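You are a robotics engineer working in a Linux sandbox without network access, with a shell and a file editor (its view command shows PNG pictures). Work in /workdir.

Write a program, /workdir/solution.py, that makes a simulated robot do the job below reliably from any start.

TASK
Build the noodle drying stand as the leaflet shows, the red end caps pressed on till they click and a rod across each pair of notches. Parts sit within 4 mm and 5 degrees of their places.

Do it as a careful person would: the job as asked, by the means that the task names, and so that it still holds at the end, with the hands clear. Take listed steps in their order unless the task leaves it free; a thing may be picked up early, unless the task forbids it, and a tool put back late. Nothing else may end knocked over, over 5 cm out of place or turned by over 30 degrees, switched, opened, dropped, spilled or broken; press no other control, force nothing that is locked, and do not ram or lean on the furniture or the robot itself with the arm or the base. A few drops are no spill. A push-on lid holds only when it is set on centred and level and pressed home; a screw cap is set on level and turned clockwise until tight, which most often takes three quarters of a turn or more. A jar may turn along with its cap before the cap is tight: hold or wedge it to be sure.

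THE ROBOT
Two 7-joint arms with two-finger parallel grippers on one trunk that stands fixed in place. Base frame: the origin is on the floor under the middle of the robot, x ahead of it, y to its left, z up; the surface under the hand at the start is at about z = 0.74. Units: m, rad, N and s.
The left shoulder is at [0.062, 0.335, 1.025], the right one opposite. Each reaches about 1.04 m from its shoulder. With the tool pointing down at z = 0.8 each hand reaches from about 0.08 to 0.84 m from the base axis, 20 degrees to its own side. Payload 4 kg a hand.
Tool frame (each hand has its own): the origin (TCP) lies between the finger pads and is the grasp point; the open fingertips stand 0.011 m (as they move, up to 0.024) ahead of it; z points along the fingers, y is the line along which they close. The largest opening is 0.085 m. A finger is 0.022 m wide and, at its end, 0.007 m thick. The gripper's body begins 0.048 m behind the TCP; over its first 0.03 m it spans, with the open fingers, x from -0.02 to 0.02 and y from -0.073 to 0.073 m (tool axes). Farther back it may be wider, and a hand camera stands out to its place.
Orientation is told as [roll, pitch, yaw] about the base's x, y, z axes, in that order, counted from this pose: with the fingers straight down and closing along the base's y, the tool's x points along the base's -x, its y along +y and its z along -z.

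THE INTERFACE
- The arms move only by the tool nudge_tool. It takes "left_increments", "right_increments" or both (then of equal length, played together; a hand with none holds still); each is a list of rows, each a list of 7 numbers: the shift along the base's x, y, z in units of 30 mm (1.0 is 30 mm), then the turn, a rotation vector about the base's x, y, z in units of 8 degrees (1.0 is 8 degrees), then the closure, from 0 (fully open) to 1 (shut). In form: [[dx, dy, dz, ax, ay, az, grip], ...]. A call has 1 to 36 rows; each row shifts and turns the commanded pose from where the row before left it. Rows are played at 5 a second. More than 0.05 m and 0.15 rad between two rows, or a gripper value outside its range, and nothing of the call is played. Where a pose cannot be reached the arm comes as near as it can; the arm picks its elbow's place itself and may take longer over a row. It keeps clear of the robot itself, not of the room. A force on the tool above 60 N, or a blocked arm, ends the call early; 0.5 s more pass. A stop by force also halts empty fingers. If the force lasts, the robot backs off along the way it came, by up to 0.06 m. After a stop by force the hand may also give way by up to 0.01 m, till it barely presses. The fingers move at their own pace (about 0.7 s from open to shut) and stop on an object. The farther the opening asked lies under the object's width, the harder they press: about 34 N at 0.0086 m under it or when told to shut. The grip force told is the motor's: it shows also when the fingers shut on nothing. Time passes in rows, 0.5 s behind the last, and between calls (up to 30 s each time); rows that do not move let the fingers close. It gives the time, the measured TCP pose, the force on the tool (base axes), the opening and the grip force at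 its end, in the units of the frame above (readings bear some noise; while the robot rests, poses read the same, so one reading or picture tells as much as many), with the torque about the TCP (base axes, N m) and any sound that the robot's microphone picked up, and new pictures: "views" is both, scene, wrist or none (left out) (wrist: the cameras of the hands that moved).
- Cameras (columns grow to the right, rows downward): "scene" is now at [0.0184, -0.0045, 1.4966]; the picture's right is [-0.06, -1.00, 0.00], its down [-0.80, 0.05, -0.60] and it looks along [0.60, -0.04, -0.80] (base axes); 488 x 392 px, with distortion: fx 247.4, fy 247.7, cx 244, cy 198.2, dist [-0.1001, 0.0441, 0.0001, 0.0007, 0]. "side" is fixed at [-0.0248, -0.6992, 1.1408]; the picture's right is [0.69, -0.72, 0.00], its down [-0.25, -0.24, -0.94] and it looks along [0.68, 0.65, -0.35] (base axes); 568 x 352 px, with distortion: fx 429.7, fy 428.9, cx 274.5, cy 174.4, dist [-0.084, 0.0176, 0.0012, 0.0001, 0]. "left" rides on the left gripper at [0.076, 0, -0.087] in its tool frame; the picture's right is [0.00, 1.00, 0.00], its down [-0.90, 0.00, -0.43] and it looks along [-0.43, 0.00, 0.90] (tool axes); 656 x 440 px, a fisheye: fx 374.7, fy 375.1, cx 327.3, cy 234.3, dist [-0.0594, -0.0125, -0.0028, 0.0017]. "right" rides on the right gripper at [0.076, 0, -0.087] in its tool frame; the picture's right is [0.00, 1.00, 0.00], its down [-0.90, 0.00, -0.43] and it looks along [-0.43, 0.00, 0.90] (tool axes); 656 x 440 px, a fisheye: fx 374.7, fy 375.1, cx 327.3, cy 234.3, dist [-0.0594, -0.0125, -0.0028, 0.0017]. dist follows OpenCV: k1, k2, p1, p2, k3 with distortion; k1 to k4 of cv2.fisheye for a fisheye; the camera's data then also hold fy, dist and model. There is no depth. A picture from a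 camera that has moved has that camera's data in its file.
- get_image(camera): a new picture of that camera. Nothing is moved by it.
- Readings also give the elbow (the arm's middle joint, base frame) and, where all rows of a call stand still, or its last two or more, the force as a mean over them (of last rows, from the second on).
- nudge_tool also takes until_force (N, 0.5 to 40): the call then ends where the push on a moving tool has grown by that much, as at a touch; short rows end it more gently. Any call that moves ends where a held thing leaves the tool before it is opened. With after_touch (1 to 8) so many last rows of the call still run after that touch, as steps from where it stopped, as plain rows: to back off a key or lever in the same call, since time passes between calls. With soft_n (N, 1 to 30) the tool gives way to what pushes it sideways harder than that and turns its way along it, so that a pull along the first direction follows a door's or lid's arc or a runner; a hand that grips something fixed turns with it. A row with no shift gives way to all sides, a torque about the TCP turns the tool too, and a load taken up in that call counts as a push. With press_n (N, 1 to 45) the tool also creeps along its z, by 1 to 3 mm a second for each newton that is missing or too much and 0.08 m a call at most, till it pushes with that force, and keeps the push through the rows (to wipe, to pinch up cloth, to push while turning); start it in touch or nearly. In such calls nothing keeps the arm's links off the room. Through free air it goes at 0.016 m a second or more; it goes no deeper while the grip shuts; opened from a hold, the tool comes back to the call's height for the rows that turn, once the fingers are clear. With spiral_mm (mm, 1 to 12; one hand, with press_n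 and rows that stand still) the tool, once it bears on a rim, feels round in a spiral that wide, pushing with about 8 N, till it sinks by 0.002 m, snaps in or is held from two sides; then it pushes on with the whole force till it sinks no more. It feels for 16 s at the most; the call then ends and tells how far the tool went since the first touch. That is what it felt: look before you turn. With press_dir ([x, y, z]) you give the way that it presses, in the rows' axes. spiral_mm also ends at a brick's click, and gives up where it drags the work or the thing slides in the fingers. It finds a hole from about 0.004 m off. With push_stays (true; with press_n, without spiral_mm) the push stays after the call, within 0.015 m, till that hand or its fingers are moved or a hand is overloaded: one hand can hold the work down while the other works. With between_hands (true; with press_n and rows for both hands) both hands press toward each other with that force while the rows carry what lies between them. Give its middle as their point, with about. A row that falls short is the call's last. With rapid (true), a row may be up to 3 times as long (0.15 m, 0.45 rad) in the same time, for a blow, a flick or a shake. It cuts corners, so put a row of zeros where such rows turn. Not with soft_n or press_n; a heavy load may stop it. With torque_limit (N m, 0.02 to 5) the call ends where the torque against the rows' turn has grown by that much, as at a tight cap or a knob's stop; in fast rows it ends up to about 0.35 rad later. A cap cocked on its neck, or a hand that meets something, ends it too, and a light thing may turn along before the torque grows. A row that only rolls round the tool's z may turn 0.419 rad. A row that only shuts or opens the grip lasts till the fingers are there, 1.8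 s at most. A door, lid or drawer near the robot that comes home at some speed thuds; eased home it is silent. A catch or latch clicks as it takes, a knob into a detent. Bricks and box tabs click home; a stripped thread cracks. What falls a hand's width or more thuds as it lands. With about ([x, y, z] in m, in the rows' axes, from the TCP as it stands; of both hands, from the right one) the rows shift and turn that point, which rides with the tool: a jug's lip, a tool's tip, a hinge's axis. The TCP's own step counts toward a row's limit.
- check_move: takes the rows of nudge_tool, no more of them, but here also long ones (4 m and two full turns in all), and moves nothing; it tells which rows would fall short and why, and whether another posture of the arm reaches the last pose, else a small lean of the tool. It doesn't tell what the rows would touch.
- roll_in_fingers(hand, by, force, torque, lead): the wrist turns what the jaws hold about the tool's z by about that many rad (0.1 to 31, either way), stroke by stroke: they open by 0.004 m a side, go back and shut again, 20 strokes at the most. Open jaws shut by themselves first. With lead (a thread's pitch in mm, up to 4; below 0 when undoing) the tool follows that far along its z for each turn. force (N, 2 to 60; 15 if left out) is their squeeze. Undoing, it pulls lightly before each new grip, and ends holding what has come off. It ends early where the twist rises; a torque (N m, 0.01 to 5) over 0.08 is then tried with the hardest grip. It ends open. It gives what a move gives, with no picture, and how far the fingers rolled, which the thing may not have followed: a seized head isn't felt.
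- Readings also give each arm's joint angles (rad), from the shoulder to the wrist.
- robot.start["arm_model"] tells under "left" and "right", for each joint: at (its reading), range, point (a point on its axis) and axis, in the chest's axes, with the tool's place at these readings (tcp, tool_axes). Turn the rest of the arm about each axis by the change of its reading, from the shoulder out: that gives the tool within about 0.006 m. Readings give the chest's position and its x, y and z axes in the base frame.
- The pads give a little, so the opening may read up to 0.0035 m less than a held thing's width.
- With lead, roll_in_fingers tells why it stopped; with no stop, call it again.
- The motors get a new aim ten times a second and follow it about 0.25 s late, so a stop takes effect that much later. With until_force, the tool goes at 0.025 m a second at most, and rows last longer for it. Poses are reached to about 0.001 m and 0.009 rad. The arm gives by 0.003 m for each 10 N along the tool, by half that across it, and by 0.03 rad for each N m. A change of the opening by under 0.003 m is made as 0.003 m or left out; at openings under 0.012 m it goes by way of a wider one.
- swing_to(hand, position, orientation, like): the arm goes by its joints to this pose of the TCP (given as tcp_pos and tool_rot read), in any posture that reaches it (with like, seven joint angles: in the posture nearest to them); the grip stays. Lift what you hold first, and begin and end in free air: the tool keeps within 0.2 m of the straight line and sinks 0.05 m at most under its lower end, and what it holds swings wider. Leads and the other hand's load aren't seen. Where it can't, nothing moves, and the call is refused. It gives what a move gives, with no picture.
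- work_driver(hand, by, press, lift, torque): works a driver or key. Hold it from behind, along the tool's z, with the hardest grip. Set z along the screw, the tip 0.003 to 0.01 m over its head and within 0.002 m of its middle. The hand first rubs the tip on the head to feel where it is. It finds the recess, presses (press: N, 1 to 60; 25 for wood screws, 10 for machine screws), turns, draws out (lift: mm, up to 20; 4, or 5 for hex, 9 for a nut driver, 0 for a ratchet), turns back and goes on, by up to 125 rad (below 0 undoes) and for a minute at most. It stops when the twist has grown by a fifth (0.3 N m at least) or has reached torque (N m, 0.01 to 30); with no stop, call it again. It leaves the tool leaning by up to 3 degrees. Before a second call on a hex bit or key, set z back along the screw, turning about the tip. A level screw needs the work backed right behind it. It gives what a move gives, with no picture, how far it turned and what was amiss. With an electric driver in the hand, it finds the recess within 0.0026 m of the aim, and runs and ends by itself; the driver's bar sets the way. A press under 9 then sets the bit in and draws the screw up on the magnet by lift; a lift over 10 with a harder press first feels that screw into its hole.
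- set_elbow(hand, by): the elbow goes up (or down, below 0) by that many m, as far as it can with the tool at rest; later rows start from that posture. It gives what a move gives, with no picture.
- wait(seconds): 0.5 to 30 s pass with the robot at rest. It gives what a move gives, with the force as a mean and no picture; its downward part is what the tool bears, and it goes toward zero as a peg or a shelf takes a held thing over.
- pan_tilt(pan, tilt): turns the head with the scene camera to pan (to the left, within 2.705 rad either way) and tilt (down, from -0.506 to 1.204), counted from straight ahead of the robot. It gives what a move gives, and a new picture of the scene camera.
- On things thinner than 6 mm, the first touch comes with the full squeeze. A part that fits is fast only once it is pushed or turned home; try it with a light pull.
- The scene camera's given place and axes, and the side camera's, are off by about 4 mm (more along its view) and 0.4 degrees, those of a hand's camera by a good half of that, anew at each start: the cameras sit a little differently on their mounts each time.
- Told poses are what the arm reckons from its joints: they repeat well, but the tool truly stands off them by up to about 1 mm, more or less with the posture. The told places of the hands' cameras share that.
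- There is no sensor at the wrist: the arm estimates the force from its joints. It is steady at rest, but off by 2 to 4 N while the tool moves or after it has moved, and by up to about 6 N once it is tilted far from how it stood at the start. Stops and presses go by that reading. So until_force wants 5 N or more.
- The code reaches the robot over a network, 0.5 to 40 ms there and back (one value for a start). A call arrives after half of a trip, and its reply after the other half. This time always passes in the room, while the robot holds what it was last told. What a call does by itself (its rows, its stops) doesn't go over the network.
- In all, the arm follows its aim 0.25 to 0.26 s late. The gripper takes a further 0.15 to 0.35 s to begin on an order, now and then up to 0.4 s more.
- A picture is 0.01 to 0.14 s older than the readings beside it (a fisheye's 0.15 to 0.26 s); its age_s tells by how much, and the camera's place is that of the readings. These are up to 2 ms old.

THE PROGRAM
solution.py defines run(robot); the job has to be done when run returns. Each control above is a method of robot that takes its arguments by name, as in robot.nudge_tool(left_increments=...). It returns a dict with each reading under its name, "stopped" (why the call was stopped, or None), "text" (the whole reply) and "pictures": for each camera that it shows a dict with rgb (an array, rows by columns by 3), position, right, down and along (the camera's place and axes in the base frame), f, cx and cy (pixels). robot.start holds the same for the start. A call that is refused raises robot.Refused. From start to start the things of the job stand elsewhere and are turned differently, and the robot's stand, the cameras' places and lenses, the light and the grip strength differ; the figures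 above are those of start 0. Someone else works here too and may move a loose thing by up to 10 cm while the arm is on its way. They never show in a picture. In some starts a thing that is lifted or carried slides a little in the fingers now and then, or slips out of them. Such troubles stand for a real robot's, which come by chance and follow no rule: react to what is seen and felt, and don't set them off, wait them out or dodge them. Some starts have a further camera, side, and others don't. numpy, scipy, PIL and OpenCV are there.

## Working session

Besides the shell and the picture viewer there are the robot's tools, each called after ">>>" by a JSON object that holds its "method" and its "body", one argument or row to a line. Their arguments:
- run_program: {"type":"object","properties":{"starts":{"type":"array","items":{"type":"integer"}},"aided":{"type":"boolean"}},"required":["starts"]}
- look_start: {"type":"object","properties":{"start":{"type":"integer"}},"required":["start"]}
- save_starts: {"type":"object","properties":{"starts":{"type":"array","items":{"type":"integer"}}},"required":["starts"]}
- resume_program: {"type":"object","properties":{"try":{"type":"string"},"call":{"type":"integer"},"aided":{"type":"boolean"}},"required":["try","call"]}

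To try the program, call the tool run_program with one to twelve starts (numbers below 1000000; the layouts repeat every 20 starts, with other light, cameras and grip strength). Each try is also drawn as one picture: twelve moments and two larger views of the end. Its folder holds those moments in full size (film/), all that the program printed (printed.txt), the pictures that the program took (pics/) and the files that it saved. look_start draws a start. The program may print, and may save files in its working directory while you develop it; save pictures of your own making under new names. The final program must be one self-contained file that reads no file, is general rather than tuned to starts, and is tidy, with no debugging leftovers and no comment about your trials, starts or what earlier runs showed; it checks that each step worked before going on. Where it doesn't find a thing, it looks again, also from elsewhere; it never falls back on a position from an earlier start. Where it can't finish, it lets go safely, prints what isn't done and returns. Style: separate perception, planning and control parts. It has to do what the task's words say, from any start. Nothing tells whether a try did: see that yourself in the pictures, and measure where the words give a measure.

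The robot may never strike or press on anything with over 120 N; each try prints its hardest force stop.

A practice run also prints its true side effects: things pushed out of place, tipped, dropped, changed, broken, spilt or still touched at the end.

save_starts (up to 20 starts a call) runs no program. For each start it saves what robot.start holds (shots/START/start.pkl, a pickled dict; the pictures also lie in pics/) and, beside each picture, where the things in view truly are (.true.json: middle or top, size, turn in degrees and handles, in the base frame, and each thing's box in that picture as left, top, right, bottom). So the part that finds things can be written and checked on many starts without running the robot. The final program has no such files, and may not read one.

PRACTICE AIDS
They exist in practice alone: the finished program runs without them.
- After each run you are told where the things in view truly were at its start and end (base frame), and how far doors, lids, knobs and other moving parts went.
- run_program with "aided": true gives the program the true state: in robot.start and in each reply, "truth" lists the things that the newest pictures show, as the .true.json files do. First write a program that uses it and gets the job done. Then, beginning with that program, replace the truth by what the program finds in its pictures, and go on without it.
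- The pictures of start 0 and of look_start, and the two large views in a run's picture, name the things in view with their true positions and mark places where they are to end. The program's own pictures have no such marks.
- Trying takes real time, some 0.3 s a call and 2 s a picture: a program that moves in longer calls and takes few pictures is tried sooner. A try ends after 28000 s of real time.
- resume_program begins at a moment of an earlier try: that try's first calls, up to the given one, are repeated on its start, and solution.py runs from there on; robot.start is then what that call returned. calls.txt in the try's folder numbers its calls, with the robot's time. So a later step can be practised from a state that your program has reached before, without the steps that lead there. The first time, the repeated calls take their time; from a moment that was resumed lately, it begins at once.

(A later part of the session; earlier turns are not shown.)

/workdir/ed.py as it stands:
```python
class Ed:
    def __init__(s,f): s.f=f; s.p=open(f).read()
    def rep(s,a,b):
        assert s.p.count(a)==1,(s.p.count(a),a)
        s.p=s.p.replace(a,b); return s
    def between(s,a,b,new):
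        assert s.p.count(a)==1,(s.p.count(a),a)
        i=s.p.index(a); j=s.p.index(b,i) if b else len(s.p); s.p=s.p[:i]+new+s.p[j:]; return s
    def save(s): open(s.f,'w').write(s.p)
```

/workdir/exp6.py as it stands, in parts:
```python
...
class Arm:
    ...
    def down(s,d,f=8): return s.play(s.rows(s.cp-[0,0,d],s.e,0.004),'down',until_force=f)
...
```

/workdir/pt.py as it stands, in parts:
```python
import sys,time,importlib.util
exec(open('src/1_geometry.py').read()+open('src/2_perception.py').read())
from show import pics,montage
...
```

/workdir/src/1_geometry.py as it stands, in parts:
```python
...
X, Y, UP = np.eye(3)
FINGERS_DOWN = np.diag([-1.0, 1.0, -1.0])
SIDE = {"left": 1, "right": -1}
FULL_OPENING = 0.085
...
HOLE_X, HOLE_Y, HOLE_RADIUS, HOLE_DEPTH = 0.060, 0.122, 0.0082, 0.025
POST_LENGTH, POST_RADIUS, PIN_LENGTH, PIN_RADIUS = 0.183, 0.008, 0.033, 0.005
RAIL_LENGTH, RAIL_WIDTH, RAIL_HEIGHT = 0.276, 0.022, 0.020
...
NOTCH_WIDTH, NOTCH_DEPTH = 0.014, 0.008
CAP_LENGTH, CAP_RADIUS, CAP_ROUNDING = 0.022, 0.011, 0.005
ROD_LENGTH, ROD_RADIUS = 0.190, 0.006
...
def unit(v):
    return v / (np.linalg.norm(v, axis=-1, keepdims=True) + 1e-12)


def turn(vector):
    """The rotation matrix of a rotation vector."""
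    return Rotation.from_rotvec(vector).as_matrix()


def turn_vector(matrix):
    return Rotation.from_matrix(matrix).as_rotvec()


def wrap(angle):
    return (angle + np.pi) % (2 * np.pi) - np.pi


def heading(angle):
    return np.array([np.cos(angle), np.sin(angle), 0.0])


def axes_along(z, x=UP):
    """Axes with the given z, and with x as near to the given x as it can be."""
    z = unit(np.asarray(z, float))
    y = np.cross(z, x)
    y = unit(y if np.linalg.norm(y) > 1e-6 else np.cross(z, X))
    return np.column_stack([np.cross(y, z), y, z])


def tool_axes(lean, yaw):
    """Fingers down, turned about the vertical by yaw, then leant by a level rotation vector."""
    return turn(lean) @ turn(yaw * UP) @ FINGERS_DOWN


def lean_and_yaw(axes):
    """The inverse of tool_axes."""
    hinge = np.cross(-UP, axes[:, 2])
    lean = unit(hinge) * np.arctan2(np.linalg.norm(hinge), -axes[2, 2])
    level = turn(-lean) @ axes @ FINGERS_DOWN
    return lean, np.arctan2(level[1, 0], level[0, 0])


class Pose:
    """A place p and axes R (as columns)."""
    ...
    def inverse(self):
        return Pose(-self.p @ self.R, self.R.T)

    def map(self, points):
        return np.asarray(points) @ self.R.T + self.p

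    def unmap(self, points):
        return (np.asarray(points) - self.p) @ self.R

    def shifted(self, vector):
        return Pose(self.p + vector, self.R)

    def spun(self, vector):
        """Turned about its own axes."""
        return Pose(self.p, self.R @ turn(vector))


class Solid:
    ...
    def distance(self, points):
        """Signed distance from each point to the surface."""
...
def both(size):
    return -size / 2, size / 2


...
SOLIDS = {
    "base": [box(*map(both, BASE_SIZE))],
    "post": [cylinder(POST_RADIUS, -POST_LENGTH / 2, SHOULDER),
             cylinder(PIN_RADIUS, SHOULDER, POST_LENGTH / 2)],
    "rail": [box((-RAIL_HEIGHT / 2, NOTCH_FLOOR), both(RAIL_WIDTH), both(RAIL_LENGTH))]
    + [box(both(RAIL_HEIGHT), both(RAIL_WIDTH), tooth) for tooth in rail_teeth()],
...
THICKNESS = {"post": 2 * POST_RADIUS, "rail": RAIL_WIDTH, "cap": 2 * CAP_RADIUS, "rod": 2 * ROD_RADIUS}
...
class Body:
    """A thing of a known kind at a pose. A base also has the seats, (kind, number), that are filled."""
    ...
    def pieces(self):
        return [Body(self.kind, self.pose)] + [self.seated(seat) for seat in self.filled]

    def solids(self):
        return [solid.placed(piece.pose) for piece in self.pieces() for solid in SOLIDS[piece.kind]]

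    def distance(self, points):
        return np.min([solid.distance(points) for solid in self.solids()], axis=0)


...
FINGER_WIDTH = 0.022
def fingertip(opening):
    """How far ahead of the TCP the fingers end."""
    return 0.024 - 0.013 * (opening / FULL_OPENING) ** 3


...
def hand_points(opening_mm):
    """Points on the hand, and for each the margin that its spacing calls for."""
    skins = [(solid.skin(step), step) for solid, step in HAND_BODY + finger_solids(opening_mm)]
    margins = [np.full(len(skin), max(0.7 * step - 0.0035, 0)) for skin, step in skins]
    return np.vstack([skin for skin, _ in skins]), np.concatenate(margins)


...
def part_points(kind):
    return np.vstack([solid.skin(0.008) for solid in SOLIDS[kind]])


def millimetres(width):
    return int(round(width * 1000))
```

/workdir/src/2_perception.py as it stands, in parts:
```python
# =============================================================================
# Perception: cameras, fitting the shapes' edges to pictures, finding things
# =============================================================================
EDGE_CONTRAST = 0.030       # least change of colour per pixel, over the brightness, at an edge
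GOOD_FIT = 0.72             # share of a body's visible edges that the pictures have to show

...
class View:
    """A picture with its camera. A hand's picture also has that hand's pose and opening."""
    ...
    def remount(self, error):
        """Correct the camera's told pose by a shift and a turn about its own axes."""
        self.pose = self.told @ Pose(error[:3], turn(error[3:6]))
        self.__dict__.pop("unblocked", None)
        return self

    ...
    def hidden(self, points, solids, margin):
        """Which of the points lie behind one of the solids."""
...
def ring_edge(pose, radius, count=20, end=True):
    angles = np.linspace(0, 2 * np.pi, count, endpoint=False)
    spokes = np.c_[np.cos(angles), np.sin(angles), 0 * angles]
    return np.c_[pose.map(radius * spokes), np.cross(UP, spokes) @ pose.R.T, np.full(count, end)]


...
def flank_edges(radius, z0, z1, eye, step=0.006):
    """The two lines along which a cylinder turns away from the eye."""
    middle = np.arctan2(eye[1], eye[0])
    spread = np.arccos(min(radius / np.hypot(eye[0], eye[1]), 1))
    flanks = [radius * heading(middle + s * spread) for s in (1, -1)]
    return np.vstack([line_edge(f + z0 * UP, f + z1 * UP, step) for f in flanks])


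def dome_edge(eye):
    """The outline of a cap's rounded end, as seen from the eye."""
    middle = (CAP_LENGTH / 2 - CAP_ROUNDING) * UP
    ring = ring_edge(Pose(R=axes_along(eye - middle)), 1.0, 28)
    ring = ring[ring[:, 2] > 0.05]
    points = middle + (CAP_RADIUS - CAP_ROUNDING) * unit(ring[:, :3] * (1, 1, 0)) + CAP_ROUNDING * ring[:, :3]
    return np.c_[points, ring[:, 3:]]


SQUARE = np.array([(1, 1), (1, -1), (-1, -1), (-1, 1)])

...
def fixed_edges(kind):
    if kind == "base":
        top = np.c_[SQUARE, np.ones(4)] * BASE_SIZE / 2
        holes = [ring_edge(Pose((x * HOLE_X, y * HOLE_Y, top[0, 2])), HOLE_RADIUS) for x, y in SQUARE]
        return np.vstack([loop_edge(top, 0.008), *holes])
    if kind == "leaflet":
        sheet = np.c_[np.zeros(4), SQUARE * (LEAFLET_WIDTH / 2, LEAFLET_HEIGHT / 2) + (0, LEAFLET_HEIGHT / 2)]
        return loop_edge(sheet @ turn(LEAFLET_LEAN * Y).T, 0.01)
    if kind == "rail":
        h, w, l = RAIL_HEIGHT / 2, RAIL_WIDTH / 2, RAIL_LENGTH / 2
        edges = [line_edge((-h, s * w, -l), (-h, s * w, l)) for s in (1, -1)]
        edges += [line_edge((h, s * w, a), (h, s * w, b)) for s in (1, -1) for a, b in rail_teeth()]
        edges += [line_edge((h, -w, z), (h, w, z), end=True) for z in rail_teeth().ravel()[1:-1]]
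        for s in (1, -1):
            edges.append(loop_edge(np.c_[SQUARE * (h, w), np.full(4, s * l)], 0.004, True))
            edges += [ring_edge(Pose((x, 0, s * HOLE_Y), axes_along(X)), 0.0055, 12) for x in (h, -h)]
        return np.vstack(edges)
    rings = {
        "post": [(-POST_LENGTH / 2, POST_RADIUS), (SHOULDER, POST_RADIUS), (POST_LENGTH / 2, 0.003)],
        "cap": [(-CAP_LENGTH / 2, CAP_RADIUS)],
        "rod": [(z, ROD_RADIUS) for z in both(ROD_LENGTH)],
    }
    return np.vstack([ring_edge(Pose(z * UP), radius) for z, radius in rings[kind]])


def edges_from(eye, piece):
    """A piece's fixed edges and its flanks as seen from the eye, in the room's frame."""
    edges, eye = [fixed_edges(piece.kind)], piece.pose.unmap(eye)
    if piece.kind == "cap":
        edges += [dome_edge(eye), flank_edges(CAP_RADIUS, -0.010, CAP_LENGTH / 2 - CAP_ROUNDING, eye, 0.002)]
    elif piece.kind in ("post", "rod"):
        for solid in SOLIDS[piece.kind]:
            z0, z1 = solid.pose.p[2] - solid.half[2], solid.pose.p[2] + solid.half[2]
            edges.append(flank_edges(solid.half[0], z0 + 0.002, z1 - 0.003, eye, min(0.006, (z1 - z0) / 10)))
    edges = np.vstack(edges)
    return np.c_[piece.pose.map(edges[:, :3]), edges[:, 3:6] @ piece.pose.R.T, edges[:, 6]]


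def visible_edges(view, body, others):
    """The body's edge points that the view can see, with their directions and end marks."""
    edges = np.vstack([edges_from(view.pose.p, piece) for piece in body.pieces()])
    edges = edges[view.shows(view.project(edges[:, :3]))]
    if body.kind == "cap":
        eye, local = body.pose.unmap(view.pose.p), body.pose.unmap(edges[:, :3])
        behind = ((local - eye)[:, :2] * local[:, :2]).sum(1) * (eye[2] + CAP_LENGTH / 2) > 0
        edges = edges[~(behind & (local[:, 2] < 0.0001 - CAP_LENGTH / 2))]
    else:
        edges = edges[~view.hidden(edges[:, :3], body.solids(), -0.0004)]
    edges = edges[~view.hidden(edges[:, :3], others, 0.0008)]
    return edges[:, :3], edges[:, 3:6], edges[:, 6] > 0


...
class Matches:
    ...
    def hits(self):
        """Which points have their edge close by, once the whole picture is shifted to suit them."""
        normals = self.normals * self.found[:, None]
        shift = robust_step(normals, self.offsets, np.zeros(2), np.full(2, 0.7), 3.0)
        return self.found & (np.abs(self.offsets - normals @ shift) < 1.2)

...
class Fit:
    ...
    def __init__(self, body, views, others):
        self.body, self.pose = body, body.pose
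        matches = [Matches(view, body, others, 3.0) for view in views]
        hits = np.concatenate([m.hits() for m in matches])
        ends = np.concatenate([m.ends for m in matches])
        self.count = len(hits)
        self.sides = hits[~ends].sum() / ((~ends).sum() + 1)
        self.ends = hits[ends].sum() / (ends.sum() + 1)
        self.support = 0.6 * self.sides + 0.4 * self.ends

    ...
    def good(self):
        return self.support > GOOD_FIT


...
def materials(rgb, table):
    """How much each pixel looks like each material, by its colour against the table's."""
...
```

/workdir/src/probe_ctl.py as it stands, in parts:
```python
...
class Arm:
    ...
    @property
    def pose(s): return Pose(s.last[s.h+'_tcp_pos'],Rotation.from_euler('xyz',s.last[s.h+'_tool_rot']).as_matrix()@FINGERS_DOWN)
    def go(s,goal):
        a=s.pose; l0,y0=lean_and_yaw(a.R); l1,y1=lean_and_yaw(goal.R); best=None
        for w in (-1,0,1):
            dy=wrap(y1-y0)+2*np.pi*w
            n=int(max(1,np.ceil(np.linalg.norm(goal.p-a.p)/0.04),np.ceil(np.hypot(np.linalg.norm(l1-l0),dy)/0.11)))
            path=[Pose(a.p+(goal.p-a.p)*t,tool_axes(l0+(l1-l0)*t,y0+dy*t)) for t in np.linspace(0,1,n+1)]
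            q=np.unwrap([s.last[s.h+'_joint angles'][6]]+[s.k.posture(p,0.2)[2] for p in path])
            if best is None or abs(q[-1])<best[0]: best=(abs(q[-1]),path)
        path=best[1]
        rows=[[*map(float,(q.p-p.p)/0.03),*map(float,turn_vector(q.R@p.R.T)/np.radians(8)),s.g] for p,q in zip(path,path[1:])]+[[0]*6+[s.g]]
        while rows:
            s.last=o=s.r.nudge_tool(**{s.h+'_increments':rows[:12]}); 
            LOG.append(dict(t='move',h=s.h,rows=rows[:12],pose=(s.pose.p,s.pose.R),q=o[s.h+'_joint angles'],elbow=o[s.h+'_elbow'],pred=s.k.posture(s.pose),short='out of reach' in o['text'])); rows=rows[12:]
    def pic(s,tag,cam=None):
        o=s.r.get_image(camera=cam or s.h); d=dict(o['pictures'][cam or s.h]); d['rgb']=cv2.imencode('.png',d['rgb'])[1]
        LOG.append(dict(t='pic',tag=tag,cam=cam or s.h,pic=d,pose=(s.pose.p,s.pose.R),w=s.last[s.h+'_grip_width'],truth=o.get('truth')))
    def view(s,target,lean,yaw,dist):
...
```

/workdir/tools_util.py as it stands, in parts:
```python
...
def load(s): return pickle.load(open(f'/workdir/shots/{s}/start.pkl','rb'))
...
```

```bash
cd /workdir; python - <<'EOF'
from ed import Ed
Ed('src/1_geometry.py').rep("0.022, 0.011, 0.005","0.022, 0.011, 0.004").save()
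e=Ed('src/2_perception.py')
e.between('def dome_edge','SQUARE = np','''def cap_outline(eye):
    """A cap's outline as seen from the eye: its rounded end, its flanks and half of its rim."""
    middle = (CAP_LENGTH / 2 - CAP_ROUNDING) * UP
    dome = ring_edge(Pose(R=axes_along(eye - middle)), 1.0, 28)
    dome = dome[dome[:, 2] > 0.05]
    dome[:, :3] = middle + (CAP_RADIUS - CAP_ROUNDING) * unit(dome[:, :3] * (1, 1, 0)) + CAP_ROUNDING * dome[:, :3]
    rim = ring_edge(Pose(-CAP_LENGTH / 2 * UP), CAP_RADIUS, 24)
    facing = ((eye[:2] - rim[:, :2]) * rim[:, :2]).sum(1) > 0
    rim = rim[facing == (eye[2] > -CAP_LENGTH / 2)]
    return np.vstack([dome, rim, flank_edges(CAP_RADIUS, 0.001 - CAP_LENGTH / 2, middle[2], eye, 0.002)])


''')
e.rep('''        "cap": [(-CAP_LENGTH / 2, CAP_RADIUS)],
''','')
e.between('''    edges, eye = [fixed_edges''','''        for solid in SOLIDS[piece.kind]:''','''    eye = piece.pose.unmap(eye)
    edges = [cap_outline(eye) if piece.kind == "cap" else fixed_edges(piece.kind)]
    if piece.kind in ("post", "rod"):
''')
e.between('''    if body.kind == "cap":
        eye, local''','''        edges = edges[~view.hidden(edges[:, :3], body.solids(), -0.0004)]''','''    if body.kind != "cap":
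''')
e.rep("GOOD_FIT = 0.72 ","GOOD_FIT = 0.66 ")
e.rep("self.ends = hits[ends].sum() / (ends.sum() + 1)","self.ends = (hits[ends].sum() + 1.5) / (ends.sum() + 3)")
e.rep("return self.support > GOOD_FIT","return self.support > GOOD_FIT and self.ends > 0.4")
e.save()
EOF
python t4.py 8 2 15 6 11 | grep -E "cap|post" | cut -c1-200
python - <<'EOF'
import pickle,numpy as np
for r in (2,6,8,11,15):
    L=pickle.load(open(f'/workdir/runs/012_start{r}/log.pkl','rb'))
    for h in ('left','right'):
        Q=[np.round(l['q'],1).tolist() for l in L if l['t']=='move' and l['h']==h and np.linalg.norm(np.abs(l['pose'][0])-[.36,.5,1.1])<0.004]
        print(r,h,Q)
print(L[0]['model']['right']['range'])
EOF
```

```text
 post 4 0.7s | 0.92 0.70 [0 1 1] 0° | 0.88 0.65 [0 1 1] 0° | 0.56 0.46 far 2° | 0.89 0.71 [0 1 1] 0° | 0.87 0.63 [0 1 1] 0°
 cap 4 1.3s | 0.99 0.97 [-1  0  3] 2° | 0.98 0.92 [-2  0  2] 3° | 0.94 0.85 far 5° | 0.95 0.90 [0 0 1] 4°
 post 4 0.6s | 0.91 0.65 [0 0 0] 0° | 0.90 0.60 [0 1 0] 0° | 0.84 0.57 [0 1 0] 0° | 0.85 0.52 [0 1 1] 0°
 cap 4 1.3s | 0.99 0.98 [0 0 1] 1° | 0.95 0.90 [0 0 1] 3° | 0.95 0.91 [0 0 0] 4° | 0.92 0.91 far 2°
 post 4 0.5s | 0.91 0.67 [1 0 1] 0° | 0.86 0.57 [1 0 2] 0° | 0.86 0.61 [1 0 2] 0° | 0.81 0.59 [1 0 2] 0°
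 cap 4 1.2s | 0.97 0.97 [-1 -1  2] 7° | 0.98 0.98 [ 0 -1  2] 2° | 0.98 0.93 [ 1 -1  1] 1° | 0.89 0.91 far 4°
 post 4 0.6s | 0.85 0.57 [1 0 0] 0° | 0.84 0.55 [1 0 0] 0° | 0.85 0.56 [1 0 0] 0° | 0.91 0.60 [1 1 0] 0°
 cap 4 1.3s | 0.99 0.95 [0 0 0] 2° | 0.97 0.92 [1 1 0] 3° | 0.98 0.94 [1 0 0] 2° | 0.94 0.90 far 6°
 post 4 0.6s | 0.89 0.67 [0 0 0] 0° | 0.84 0.55 [ 0 -1 -2] 0° | 0.82 0.57 [1 0 0] 0° | 0.85 0.55 [1 0 0] 0°
 cap 4 1.3s | 0.99 0.98 [0 0 0] 2° | 0.99 0.92 [0 0 0] 2° | 0.95 0.93 far 3° | 0.93 0.94 [0 0 0] 4°
2 left [[1.5, -0.5, 1.4, 1.6, 0.5, 1.6, 1.5], [1.5, -0.5, 1.4, 1.6, 0.5, 1.6, 1.5], [1.6, -0.8, 1.2, 1.6, 0.7, 1.8, 1.2]]
2 right [[-1.0, 0.1, -0.5, 1.6, 0.1, 1.5, 2.0], [-1.0, 0.1, -0.5, 1.6, 0.1, 1.5, 2.0], [-0.8, 0.1, -0.3, 1.6, 0.0, 1.5, 2.1]]
6 left [[-0.0, 0.1, 0.6, 1.6, -0.0, 1.5, 2.1], [-0.0, 0.1, 0.6, 1.6, -0.0, 1.5, 2.1], [0.5, 0.1, 1.1, 1.6, -0.1, 1.5, 2.2]]
6 right [[-0.1, 0.1, 0.4, 1.6, -0.0, 1.5, 2.1], [1.6, -0.8, 1.1, 1.6, 0.7, 1.8, 1.2]]
8 left [[-0.3, 0.1, 0.2, 1.6, -0.0, 1.5, 2.1], [-0.3, 0.1, 0.2, 1.6, -0.0, 1.5, 2.1], [-0.2, 0.1, 0.3, 1.6, -0.0, 1.5, 2.1], [-0.2, 0.1, 0.3, 1.6, -0.0, 1.5, 2.1]]
8 right [[-1.6, 0.3, -1.4, 1.6, 0.3, 1.5, 1.7], [-1.6, 0.3, -1.4, 1.6, 0.3, 1.5, 1.7], [-0.9, 0.1, -0.4, 1.6, 0.0, 1.5, 2.1]]
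11 left [[-0.7, 0.1, -0.1, 1.6, 0.0, 1.5, 2.1], [-0.7, 0.1, -0.1, 1.6, 0.0, 1.5, 2.1], [-0.2, 0.1, 0.3, 1.6, -0.0, 1.5, 2.1]]
11 right [[-0.6, 0.1, -0.1, 1.6, 0.0, 1.5, 2.1], [-0.6, 0.1, -0.1, 1.6, 0.0, 1.5, 2.1], [-0.5, 0.1, 0.1, 1.6, -0.0, 1.5, 2.1]]
15 left [[-0.2, 0.1, 0.4, 1.6, -0.0, 1.5, 2.1], [-0.0, 0.1, 0.5, 1.6, -0.0, 1.5, 2.1]]
15 right [[-0.2, 0.1, 0.4, 1.6, -0.0, 1.5, 2.1], [0.3, 0.1, 0.9, 1.6, -0.1, 1.5, 2.2]]
[[-3.05433, 3.05433], [-2.19911, 2.19911], [-3.05433, 3.05433], [0.03491, 2.53073], [-3.05433, 3.05433], [-2.04204, 2.04204], [-3.05433, 3.05433]]
```

```bash
cd /workdir; cat > src/3_planning.py <<'EOF'


# =============================================================================
# Planning: reach, clearance, grasps, releases, routes and viewpoints
# =============================================================================
# Options are weighed by a cost without unit: 1 is a slight drawback, 5 a last resort.

FINGER_PLAY = 0.013         # how much wider than a part the fingers open
FLOOR_GAP = 0.0017          # between a fingertip and what the part lies on
LEAST_GAP, EASY_GAP, TRAVEL_GAP = 0.001, 0.012, 0.018
HOVER = 0.012               # between a held part and its seat's mouth, for the last look
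STANDOFF = 0.05             # between the open hand and its grasp, for the last look
ROW_STRIDE = (0.045, 0.13)
JOINT_COMFORT = np.array([0.4, 0.3, 0.4, 0.5, 0.4, 0.25, 0.4])      # wanted distance from a joint's limit
LOWEST_VIEW, HIGHEST_ROUTE = 0.975, 1.2

# How far a part sinks from its first touch to its seat.
SINKING = {"post": HOLE_DEPTH, "rail": PIN_LENGTH, "cap": PIN_LENGTH - RAIL_HEIGHT, "rod": NOTCH_DEPTH}

# Grasps: places along the part (a rod's towards the camera), and how far the fingertips reach past them.
GRASP_PLACES = {"post": (0.043, 0.015), "rail": (0.0, 0.036, -0.036), "cap": (0.0,), "rod": (0.012, 0.022, 0.032)}
GRASP_DEPTHS = {"post": (0.0135, 0.005), "rail": (0.006,), "cap": (0.007, 0.003), "rod": (0.008, 0.005)}
GRASP_TILTS = (0.0, 0.25, -0.25, 0.5, -0.5, 0.8, -0.8, 1.1, -1.1)
GRASP_ROLLS = (0.0, 0.25, -0.25, 0.5, -0.5)
SPINS = np.arange(24) * np.pi / 12


def sweep(start, goal, laps=0, stride=ROW_STRIDE):
    """The poses on the straight way to the goal, turning about the vertical by so many more laps."""
    (lean, yaw), (goal_lean, goal_yaw) = lean_and_yaw(start.R), lean_and_yaw(goal.R)
    shift, leaning, swing = goal.p - start.p, goal_lean - lean, wrap(goal_yaw - yaw) + 2 * np.pi * laps
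    count = int(max(np.linalg.norm(shift) / stride[0], (np.linalg.norm(leaning) + abs(swing)) / stride[1])) + 1
    return [Pose(start.p + t * shift, tool_axes(lean + t * leaning, yaw + t * swing))
            for t in np.arange(1, count + 1) / count]


def pose_error(pose, goal):
    return np.r_[goal.p - pose.p, turn_vector(goal.R @ pose.R.T)]


def pose_gaps(pose, goal):
    """The distance and the angle between two poses."""
    return np.linalg.norm(pose_error(pose, goal).reshape(2, 3), axis=1)


class Chain:
    """An arm's joints, to foresee how it will follow a way."""

    def __init__(self, start, hand):
        model = start["arm_model"][hand]
        chest = Pose(start["chest position"], Rotation.from_matrix(np.transpose(start["chest axes"])).as_matrix())
        self.rest, self.limits = np.array(model["at"]), np.array(model["range"])
        self.points, self.axes = chest.map(model["point"]), unit(np.array(model["axis"])) @ chest.R.T
        self.tool = chest @ Pose(model["tcp"], Rotation.from_matrix(np.transpose(model["tool_axes"])).as_matrix())

    def forward(self, joints):
        """The tool's pose and its Jacobian."""
        place, axes, points, hinges = np.zeros(3), np.eye(3), [], []
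        for point, hinge, R in zip(self.points, self.axes, turn(self.axes * (joints - self.rest)[:, None])):
            points.append(place + axes @ point)
            hinges.append(axes @ hinge)
            axes = axes @ R
            place = points[-1] - axes @ point
        tool = Pose(place, axes) @ self.tool
        return tool, np.hstack([np.cross(hinges, tool.p - points), hinges]).T

    def follow(self, joints, poses):
        """The strain of following the poses with the least motion of the joints, and the joints at the end."""
        worst = 0.0
        for pose in poses + 3 * poses[-1:]:
            tool, jacobian = self.forward(joints)
            error = pose_error(tool, pose)
            joints = joints + jacobian.T @ np.linalg.solve(jacobian @ jacobian.T + 2e-4 * np.eye(6), error)
            spare = np.minimum(joints - self.limits[:, 0], self.limits[:, 1] - joints)
            if spare[[3, 5, 6]].min() < -0.1:
                return np.inf, joints
            worst = max(worst, 3 * (np.maximum(1 - spare / JOINT_COMFORT, 0) ** 2).sum())
        return (worst if np.abs(error).max() < 0.002 and spare[[3, 5, 6]].min() > 0.03 else np.inf), joints


class Posture:
    """An arm with its tool's pose and its joint angles, as it is or as it will be."""

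    def __init__(self, chain, tool, joints):
        self.chain, self.tool, self.joints = chain, tool, np.array(joints)

    def reach(self, goal):
        """The strain of going to the goal the better way round, the laps for that, and the posture there."""
        swing = wrap(lean_and_yaw(goal.R)[1] - lean_and_yaw(self.tool.R)[1])
        best = np.inf, 0, self
        for laps in (0, -1 if swing > 0 else 1):
            detour = 0.06 * abs(swing + 2 * np.pi * laps)
            if detour < best[0]:
                strain, joints = self.chain.follow(self.joints, sweep(self.tool, goal, laps, (0.08, 0.3)))
                if strain + detour < best[0]:
                    best = strain + detour, laps, Posture(self.chain, goal, joints)
        return best


class Space:
    """What a hand and its load have to keep clear of: the table, known bodies and clutter."""

    def __init__(self, bodies, table, clutter=np.zeros((0, 3))):
        self.table, self.clutter = table, cKDTree(clutter)
        self.pieces = [piece.solids() for body in bodies for piece in body.pieces()]
        self.bounds = []
        for solids in self.pieces:
            corners = [s.pose.p + sign * np.abs(s.pose.R) @ s.half for s in solids for sign in (1, -1)]
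            self.bounds.append((np.min(corners, axis=0) - 0.03, np.max(corners, axis=0) + 0.03))

    def gaps(self, points, margins=0.0):
        """The points' least distance from each body that is near them."""
        margins = np.broadcast_to(margins, len(points))
        lowest, highest = points.min(0), points.max(0)
        gaps = [np.inf]
        for solids, (low, high) in zip(self.pieces, self.bounds):
            if (low < highest).all() and (high > lowest).all():
                near = ((points > low) & (points < high)).all(1)
                if near.any():
                    gaps.append(min((solid.distance(points[near]) - margins[near]).min() for solid in solids))
        return np.array(gaps)

    def clutter_gap(self, points):
        low = points[points[:, 2] < self.table + 0.06]
        return self.clutter.query(low, distance_upper_bound=0.03)[0].min(initial=np.inf)

    def crowding(self, tool, shifts, opening):
        """The cost of having the hand at this pose and at these shifts from it."""
        points, margins = hand_points(millimetres(opening))
        points = tool.map(points)
        if points[:, 2].min() < self.table + LEAST_GAP or self.gaps(points, margins).min() < LEAST_GAP:
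            return np.inf
        points = np.vstack([points] + [points + shift for shift in shifts])
        gaps = self.gaps(points, np.tile(margins, len(shifts) + 1))
        if gaps.min() < LEAST_GAP:
            return np.inf
        tightness = np.maximum(1 - np.r_[gaps, self.clutter_gap(points)] / EASY_GAP, 0)
        return (3 * tightness ** 2 + 6 * tightness ** 8).sum()

    def lets_pass(self, tool, opening, load):
        """Whether the hand and its load (a body in the tool's frame, or None) can travel through this pose."""
        points, margins = hand_points(millimetres(opening))
        if load:
            carried = load.pose.map(part_points(load.kind))
            points, margins = np.vstack([points, carried]), np.r_[margins, np.zeros(len(carried))]
        points = tool.map(points)
        return min(points[:, 2].min() - self.table, self.clutter_gap(points),
                   self.gaps(points, margins).min()) > TRAVEL_GAP


def route(posture, goal, space, opening, load):
    """The way to the goal: up to the lowest height at which it is free, across, and down."""
    start, laps = posture.tool, posture.reach(goal)[1]
    for rise in np.arange(0, HIGHEST_ROUTE - min(start.p[2], goal.p[2]), 0.015):
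        height = min(start.p[2], goal.p[2]) + rise
        first, last = (pose.shifted(max(height - pose.p[2], 0) * UP) for pose in (start, goal))
        across = sweep(first, last, laps)
        if all(space.lets_pass(pose, opening, load) for pose in [last, first] + across[:-1]):
            break
    else:
        return None
    pause = [first] if height > start.p[2] else []
    return sweep(start, first) + pause + across + (sweep(last, last) + sweep(last, goal)) * int(height > goal.p[2])


class Stop:
    """A pose for the tool, the shift by which it backs out of there, and what choosing it costs."""

    def __init__(self, tool, cost=0.0, way_out=None):
        self.tool = tool
        self.way_out = STANDOFF * along_pads(tool.R[:, 1]) if way_out is None else way_out
        self.cost = cost + 2 * np.arccos(np.clip(-tool.axis[2], -1, 1)) ** 2

    @property
    def entry(self):
        return self.tool.shifted(self.way_out)

    def shifts(self):
        """Shifts from the stop along the way out, and on upward."""
        count = int(np.ceil(np.linalg.norm(self.way_out) / 0.026))
        out = np.outer(np.arange(1, count + 1) / count, self.way_out)
        return np.vstack([out, self.way_out + np.outer((0.04, 0.09, 0.15), UP)])


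def along_pads(closing):
    """The steepest direction in the plane of the pads."""
    return unit(UP - closing * closing[2])


def easiest(posture, stops, space, opening, bound=np.inf, onward=None):
    """The cost of the stop that is cheapest with crowding and strain, and that stop (None: none under bound).

    onward(stop, posture there, bound) tells the cost of what has to follow.
    """
    best = None
    for stop in sorted(stops, key=lambda stop: stop.cost):
        cost = stop.cost
        if cost >= bound:
            break
        cost += space.crowding(stop.tool, stop.shifts(), opening)
        if cost >= bound:
            continue
        strain, _, there = posture.reach(stop.tool)
        cost += strain
        if cost < bound:
            cost += 0.5 * there.reach(stop.entry)[0] + (onward(stop, there, bound - cost) if onward else 0)
        if cost < bound:
            bound, best = cost, stop
    return (bound if best else np.inf), best


def is_upright(part):
    return abs(part.pose.axis[2]) > 0.85


def closing_lines(part):
    """The directions along which the fingers may close on a part."""
    axis = part.pose.axis
    if part.kind == "rail":
        return [s * line for line in part.pose.R.T[:2] if abs(line[2]) < 0.75 for s in (1, -1)]
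    if is_upright(part):
        return [unit(np.cross(axis, heading(spin))) for spin in SPINS[::2]]
    return [turn(roll * axis) @ unit(np.cross(axis, s * UP)) for s in (1, -1) for roll in GRASP_ROLLS]


def grasps(part, floor):
    """Every grasp of a part that keeps the fingertips over the floor and has enough of it between the pads."""
    kind, axis = part.kind, part.pose.axis
    opening, tip = THICKNESS[kind] + FINGER_PLAY, fingertip(THICKNESS[kind])
    tips = np.array([(x, s * y, tip) for x in both(FINGER_WIDTH) for s in (1, -1)
                     for y in (opening / 2, opening / 2 + 0.007)])
    for closing, tilt in itertools.product(closing_lines(part), GRASP_TILTS):
        up = along_pads(closing)
        ahead = turn(tilt * closing) @ -up
        axes = np.column_stack([np.cross(closing, ahead), closing, ahead])
        across = np.cross(closing, axis)
        across = across if across @ ahead > 0 else -across
        for (i, place), (j, depth) in itertools.product(enumerate(GRASP_PLACES[kind]), enumerate(GRASP_DEPTHS[kind])):
            point = part.pose.p + axis * (place * np.sign(axes[:, 0] @ axis) if kind == "rod" else place)
            tool = Pose(point - (tip - depth) * ahead, axes)
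            tool = tool.shifted(up * max(floor + FLOOR_GAP - tool.map(tips)[:, 2].min(), 0) / up[2])
            bite = ((tool.map(tips) - point) @ across).max()
            if bite > 0.0035:
                cost = 0.4 * (i + j) + max(1 - bite / 0.007, 0)
                yield Stop(tool, cost)
                if abs(tilt) > 0.4:
                    yield Stop(tool, cost + 1, -0.15 * ahead)


def in_hand(part, tool):
    """The part in the tool's frame, as the closing pads leave it: in the middle and square to them."""
    pose = tool.inverse() @ part.pose
    axis = unit(pose.axis * (1, 0, 1))
    x = np.cross(Y, axis)
    if part.kind == "rail":
        x = max((x, -x, Y, -Y), key=lambda way: way @ pose.R[:, 0])
    return Body(part.kind, Pose(pose.p * (1, 0, 1), axes_along(axis, x)))


def alike(part, present=None):
    """The poses in which a part is as good as in its own; a round one's spins count from its present pose."""
    flips = (0, np.pi) if part.kind in ("rail", "rod") else (0,)
    if part.kind == "rail":
        return [part.pose.spun(flip * X) for flip in flips]
    x = (present or part.pose).R[:, 0]
    ways = [Pose(part.pose.p, axes_along(part.pose.spun(flip * X).axis, x)) for flip in flips]
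    return [way.spun(spin * UP) for way in ways for spin in SPINS]


def releases(goals, load, tool=None):
    """The stops at which the load is at one of the (cost, pose) goals; turning from the tool's pose costs."""
    stops = []
    for cost, pose in goals:
        there = pose @ load.pose.inverse()
        if there.axis[2] < 0.1 and abs(there.R[2, 1]) < 0.9:
            stops.append(Stop(there, cost + (min(3 * pose_gaps(tool, there)[1], 1) if tool else 0)))
    return stops


def first_lift(part):
    """How far a part has to rise to be free of a hole or a pin."""
    return (0.008 + SINKING[part.kind] * (part.kind == "post" and is_upright(part) or part.pose.p[2] > 0.87)) * UP


def plan_fetch(posture, part, goals, space, floor, shunned, bound):
    """The cost and the stop of the best grasp from which the part can be taken to one of the goals."""
    opening, itself = THICKNESS[part.kind] + FINGER_PLAY, Space([part], -np.inf)
    points = part.pose.map(part_points(part.kind)) + first_lift(part)

    def onward(stop, there, bound):
        hand, margins = hand_points(millimetres(opening))
        way = np.vstack([np.outer(np.linspace(0, 1, 8), stop.way_out), stop.way_out + np.outer(np.arange(10), 0.018 * UP)])
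        if (itself.gaps(stop.tool.map(hand), margins).min() < 0.002
                or space.gaps(np.vstack([points + shift for shift in way])).min() < -0.0015):
            return np.inf
        return easiest(there, releases(goals, in_hand(part, stop.tool)), space, opening, bound)[0]

    stops = list(grasps(part, floor))
    for stop in stops:
        stop.cost += 2 * sum((pose_gaps(stop.tool, pose) < (0.02, 0.2)).all() for pose in shunned)
    return easiest(posture, stops, space, opening, bound, onward)


def resting_places(part, space, near):
    """(cost, pose) of free places on the table at which the part would lie better than it does."""
    kind, axis = part.kind, part.pose.axis
    low = space.table + THICKNESS[kind] / 2
    lying = [axes_along(heading(spin)) for spin in SPINS[::3]]
    if kind == "cap":
        ways = [(0, low, axes_along(UP, heading(spin))) for spin in SPINS[::3]]
        ways += [(3, low, R @ turn(flip * UP)) for R in lying for flip in (0, np.pi) if axis[2] < 0.5]
    elif kind == "rail":
        ways = [(0, space.table + RAIL_HEIGHT / 2, R) for R in lying]
        rolls = (0.6, -0.6) if part.pose.R[2, 0] > -0.5 else (2.17, -2.17)
        ways += [(3, low + 0.014, R @ turn(roll * UP)) for R in lying for roll in rolls]
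    else:
        ways = [(0, low, R @ turn(flip * UP)) for R in lying for flip in (0, np.pi)]
    goals = []
    for cost, z, R in ways:
        poses = [Pose((*place[:2], z), R) for place in near]
        points = [pose.map(part_points(kind)) for pose in poses]
        room = [min(space.gaps(p).min(), space.clutter_gap(p)) if space.on_table(p) else 0 for p in points]
        goals += [(cost, pose) for pose, gap in zip(poses, room) if gap > 0.018][:2]
    return goals


def viewpoints(target, lean, yaw, distance):
    """Stops from which the hand's camera sees the target, near to a wanted lean and yaw."""
    aim = CAMERA_PLACE + distance * CAMERA_AIM
    stops = []
    for dx, dy, swing in itertools.product(np.linspace(-0.6, 0.6, 9), np.linspace(-0.6, 0.6, 9), (0, 0.5, -0.5)):
        axes = tool_axes(np.array([lean[0] + dx, lean[1] + dy, 0]), yaw + swing)
        tool = Pose(target - axes @ aim, axes)
        stops.append(Stop(tool.shifted(tool.axis * max(LOWEST_VIEW - tool.p[2], 0) / tool.axis[2]), 0, 0.001 * UP))
        stops[-1].cost = 5 * (dx * dx + dy * dy) + abs(swing)
    return stops
EOF
cat > src/4_control.py <<'EOF'


# =============================================================================
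# Control: one arm with its fingers and its camera
# =============================================================================

SHIFT_UNIT, TURN_UNIT, MOST_ROWS = 0.03, np.radians(8), 36
FEELING_STRIDE = (0.003, 0.02)
TOUCH_FORCE, LIFT_FORCE = 7.0, 25.0
PARKED_JOINTS = [-0.8, 0.55, -0.6, 1.3, 0.3, 1.4, 1.9]


class Mishap(Exception):
    """A step did not go as planned, so that things have to be looked at anew."""


class Arm:
    """Moves one hand, and keeps track of what it holds (load: a body in the tool's frame)."""

    def __init__(self, robot, hand):
        self.robot, self.hand, self.side = robot, hand, SIDE[hand]
        self.chain = Chain(robot.start, hand)
        self.reading = robot.start
        self.opening, self.load, self.clicked = FULL_OPENING, None, False
        self.mount, self.table_colour = np.zeros(6), None
        self.home = Pose((0.50, 0.53 * self.side, 1.10), tool_axes(np.zeros(3), self.side * np.pi / 2))

    @property
    def tool(self):
        axes = Rotation.from_euler("xyz", self.reading[self.hand + "_tool_rot"]).as_matrix() @ FINGERS_DOWN
        return Pose(self.reading[self.hand + "_tcp_pos"], axes)

    @property
    def posture(self):
        return Posture(self.chain, self.tool, self.reading[self.hand + "_joint angles"])

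    @property
    def width(self):
        return self.reading[self.hand + "_grip_width"]

    @property
    def twisted(self):
        """Whether the shoulder has wound itself up or flipped over."""
        joints = self.posture.joints
        return joints[1] < 0 or np.abs(joints[[0, 2, 4]]).max() > 2.2

    def note(self, reading):
        self.reading = reading
        self.clicked |= any(line.startswith("heard") and ("snap" in line or "click" in line)
                            for line in reading["text"].splitlines())
        if self.load and self.width < THICKNESS[self.load.kind] - 0.006:
            kind, self.load = self.load.kind, None
            raise Mishap(f"a {kind} slipped out of the fingers")

    def play(self, poses, **how):
        """Lead the tool through the poses. Tells whether it was stopped on the way."""
        closure = float(np.clip(1 - self.opening / FULL_OPENING, 0, 1))
        steps = [pose_error(a, b) / np.repeat((SHIFT_UNIT, TURN_UNIT), 3) for a, b in zip([self.tool] + poses, poses)]
        rows = [[*map(float, step), closure] for step in steps]
        for i in range(0, len(rows), MOST_ROWS):
            self.note(self.robot.nudge_tool(**{self.hand + "_increments": rows[i:i + MOST_ROWS]}, **how))
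            if self.reading["stopped"]:
                return True
        return False

    def move(self, poses):
        """Follow the poses through free air and come to rest at the last."""
        for _ in range(3):
            if self.play(poses + poses[-1:]):
                raise Mishap("the arm was stopped: " + self.reading["stopped"])
            if (pose_gaps(self.tool, poses[-1]) < (0.002, 0.02)).all():
                return
            poses = sweep(self.tool, poses[-1])
        if (pose_gaps(self.tool, poses[-1]) > (0.005, 0.05)).any():
            raise Mishap("the arm fell short of a pose")

    def go(self, goal):
        self.move(sweep(self.tool, goal))

    def shift(self, vector):
        self.go(self.tool.shifted(vector))

    def feel(self, goal, force=TOUCH_FORCE):
        """Go slowly to the goal, but stop at a touch. Tells how far from it the tool ends."""
        self.play(sweep(self.tool, goal, stride=FEELING_STRIDE), until_force=force)
        return np.linalg.norm(goal.p - self.tool.p)

    def press(self, force):
        self.play([self.tool] * 8, press_n=force, press_dir=[0, 0, -1])

    def grip(self, opening):
        if opening != self.opening:
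            self.opening = opening
            self.play([self.tool] * 2)

    def rest(self, seconds):
        self.note(self.robot.wait(seconds=seconds))

    def unwind(self):
        """Bring the joints into their usual posture at the home pose."""
        angles = Rotation.from_matrix(self.home.R @ FINGERS_DOWN).as_euler("xyz")
        try:
            self.note(self.robot.swing_to(hand=self.hand, position=self.home.p.tolist(),
                                          orientation=angles.tolist(), like=PARKED_JOINTS))
        except self.robot.Refused:
            print(f"The {self.hand} arm keeps its posture.")

    def look(self):
        picture = self.robot.get_image(camera=self.hand)["pictures"][self.hand]
        return self.develop(View(picture, self.tool, self.width))

    def develop(self, view):
        """Give a view what is known of its camera."""
        if self.table_colour is not None:
            view.materials = materials(view.rgb, self.table_colour)
        return view.remount(self.mount)
EOF
```

```text
(no output)
```

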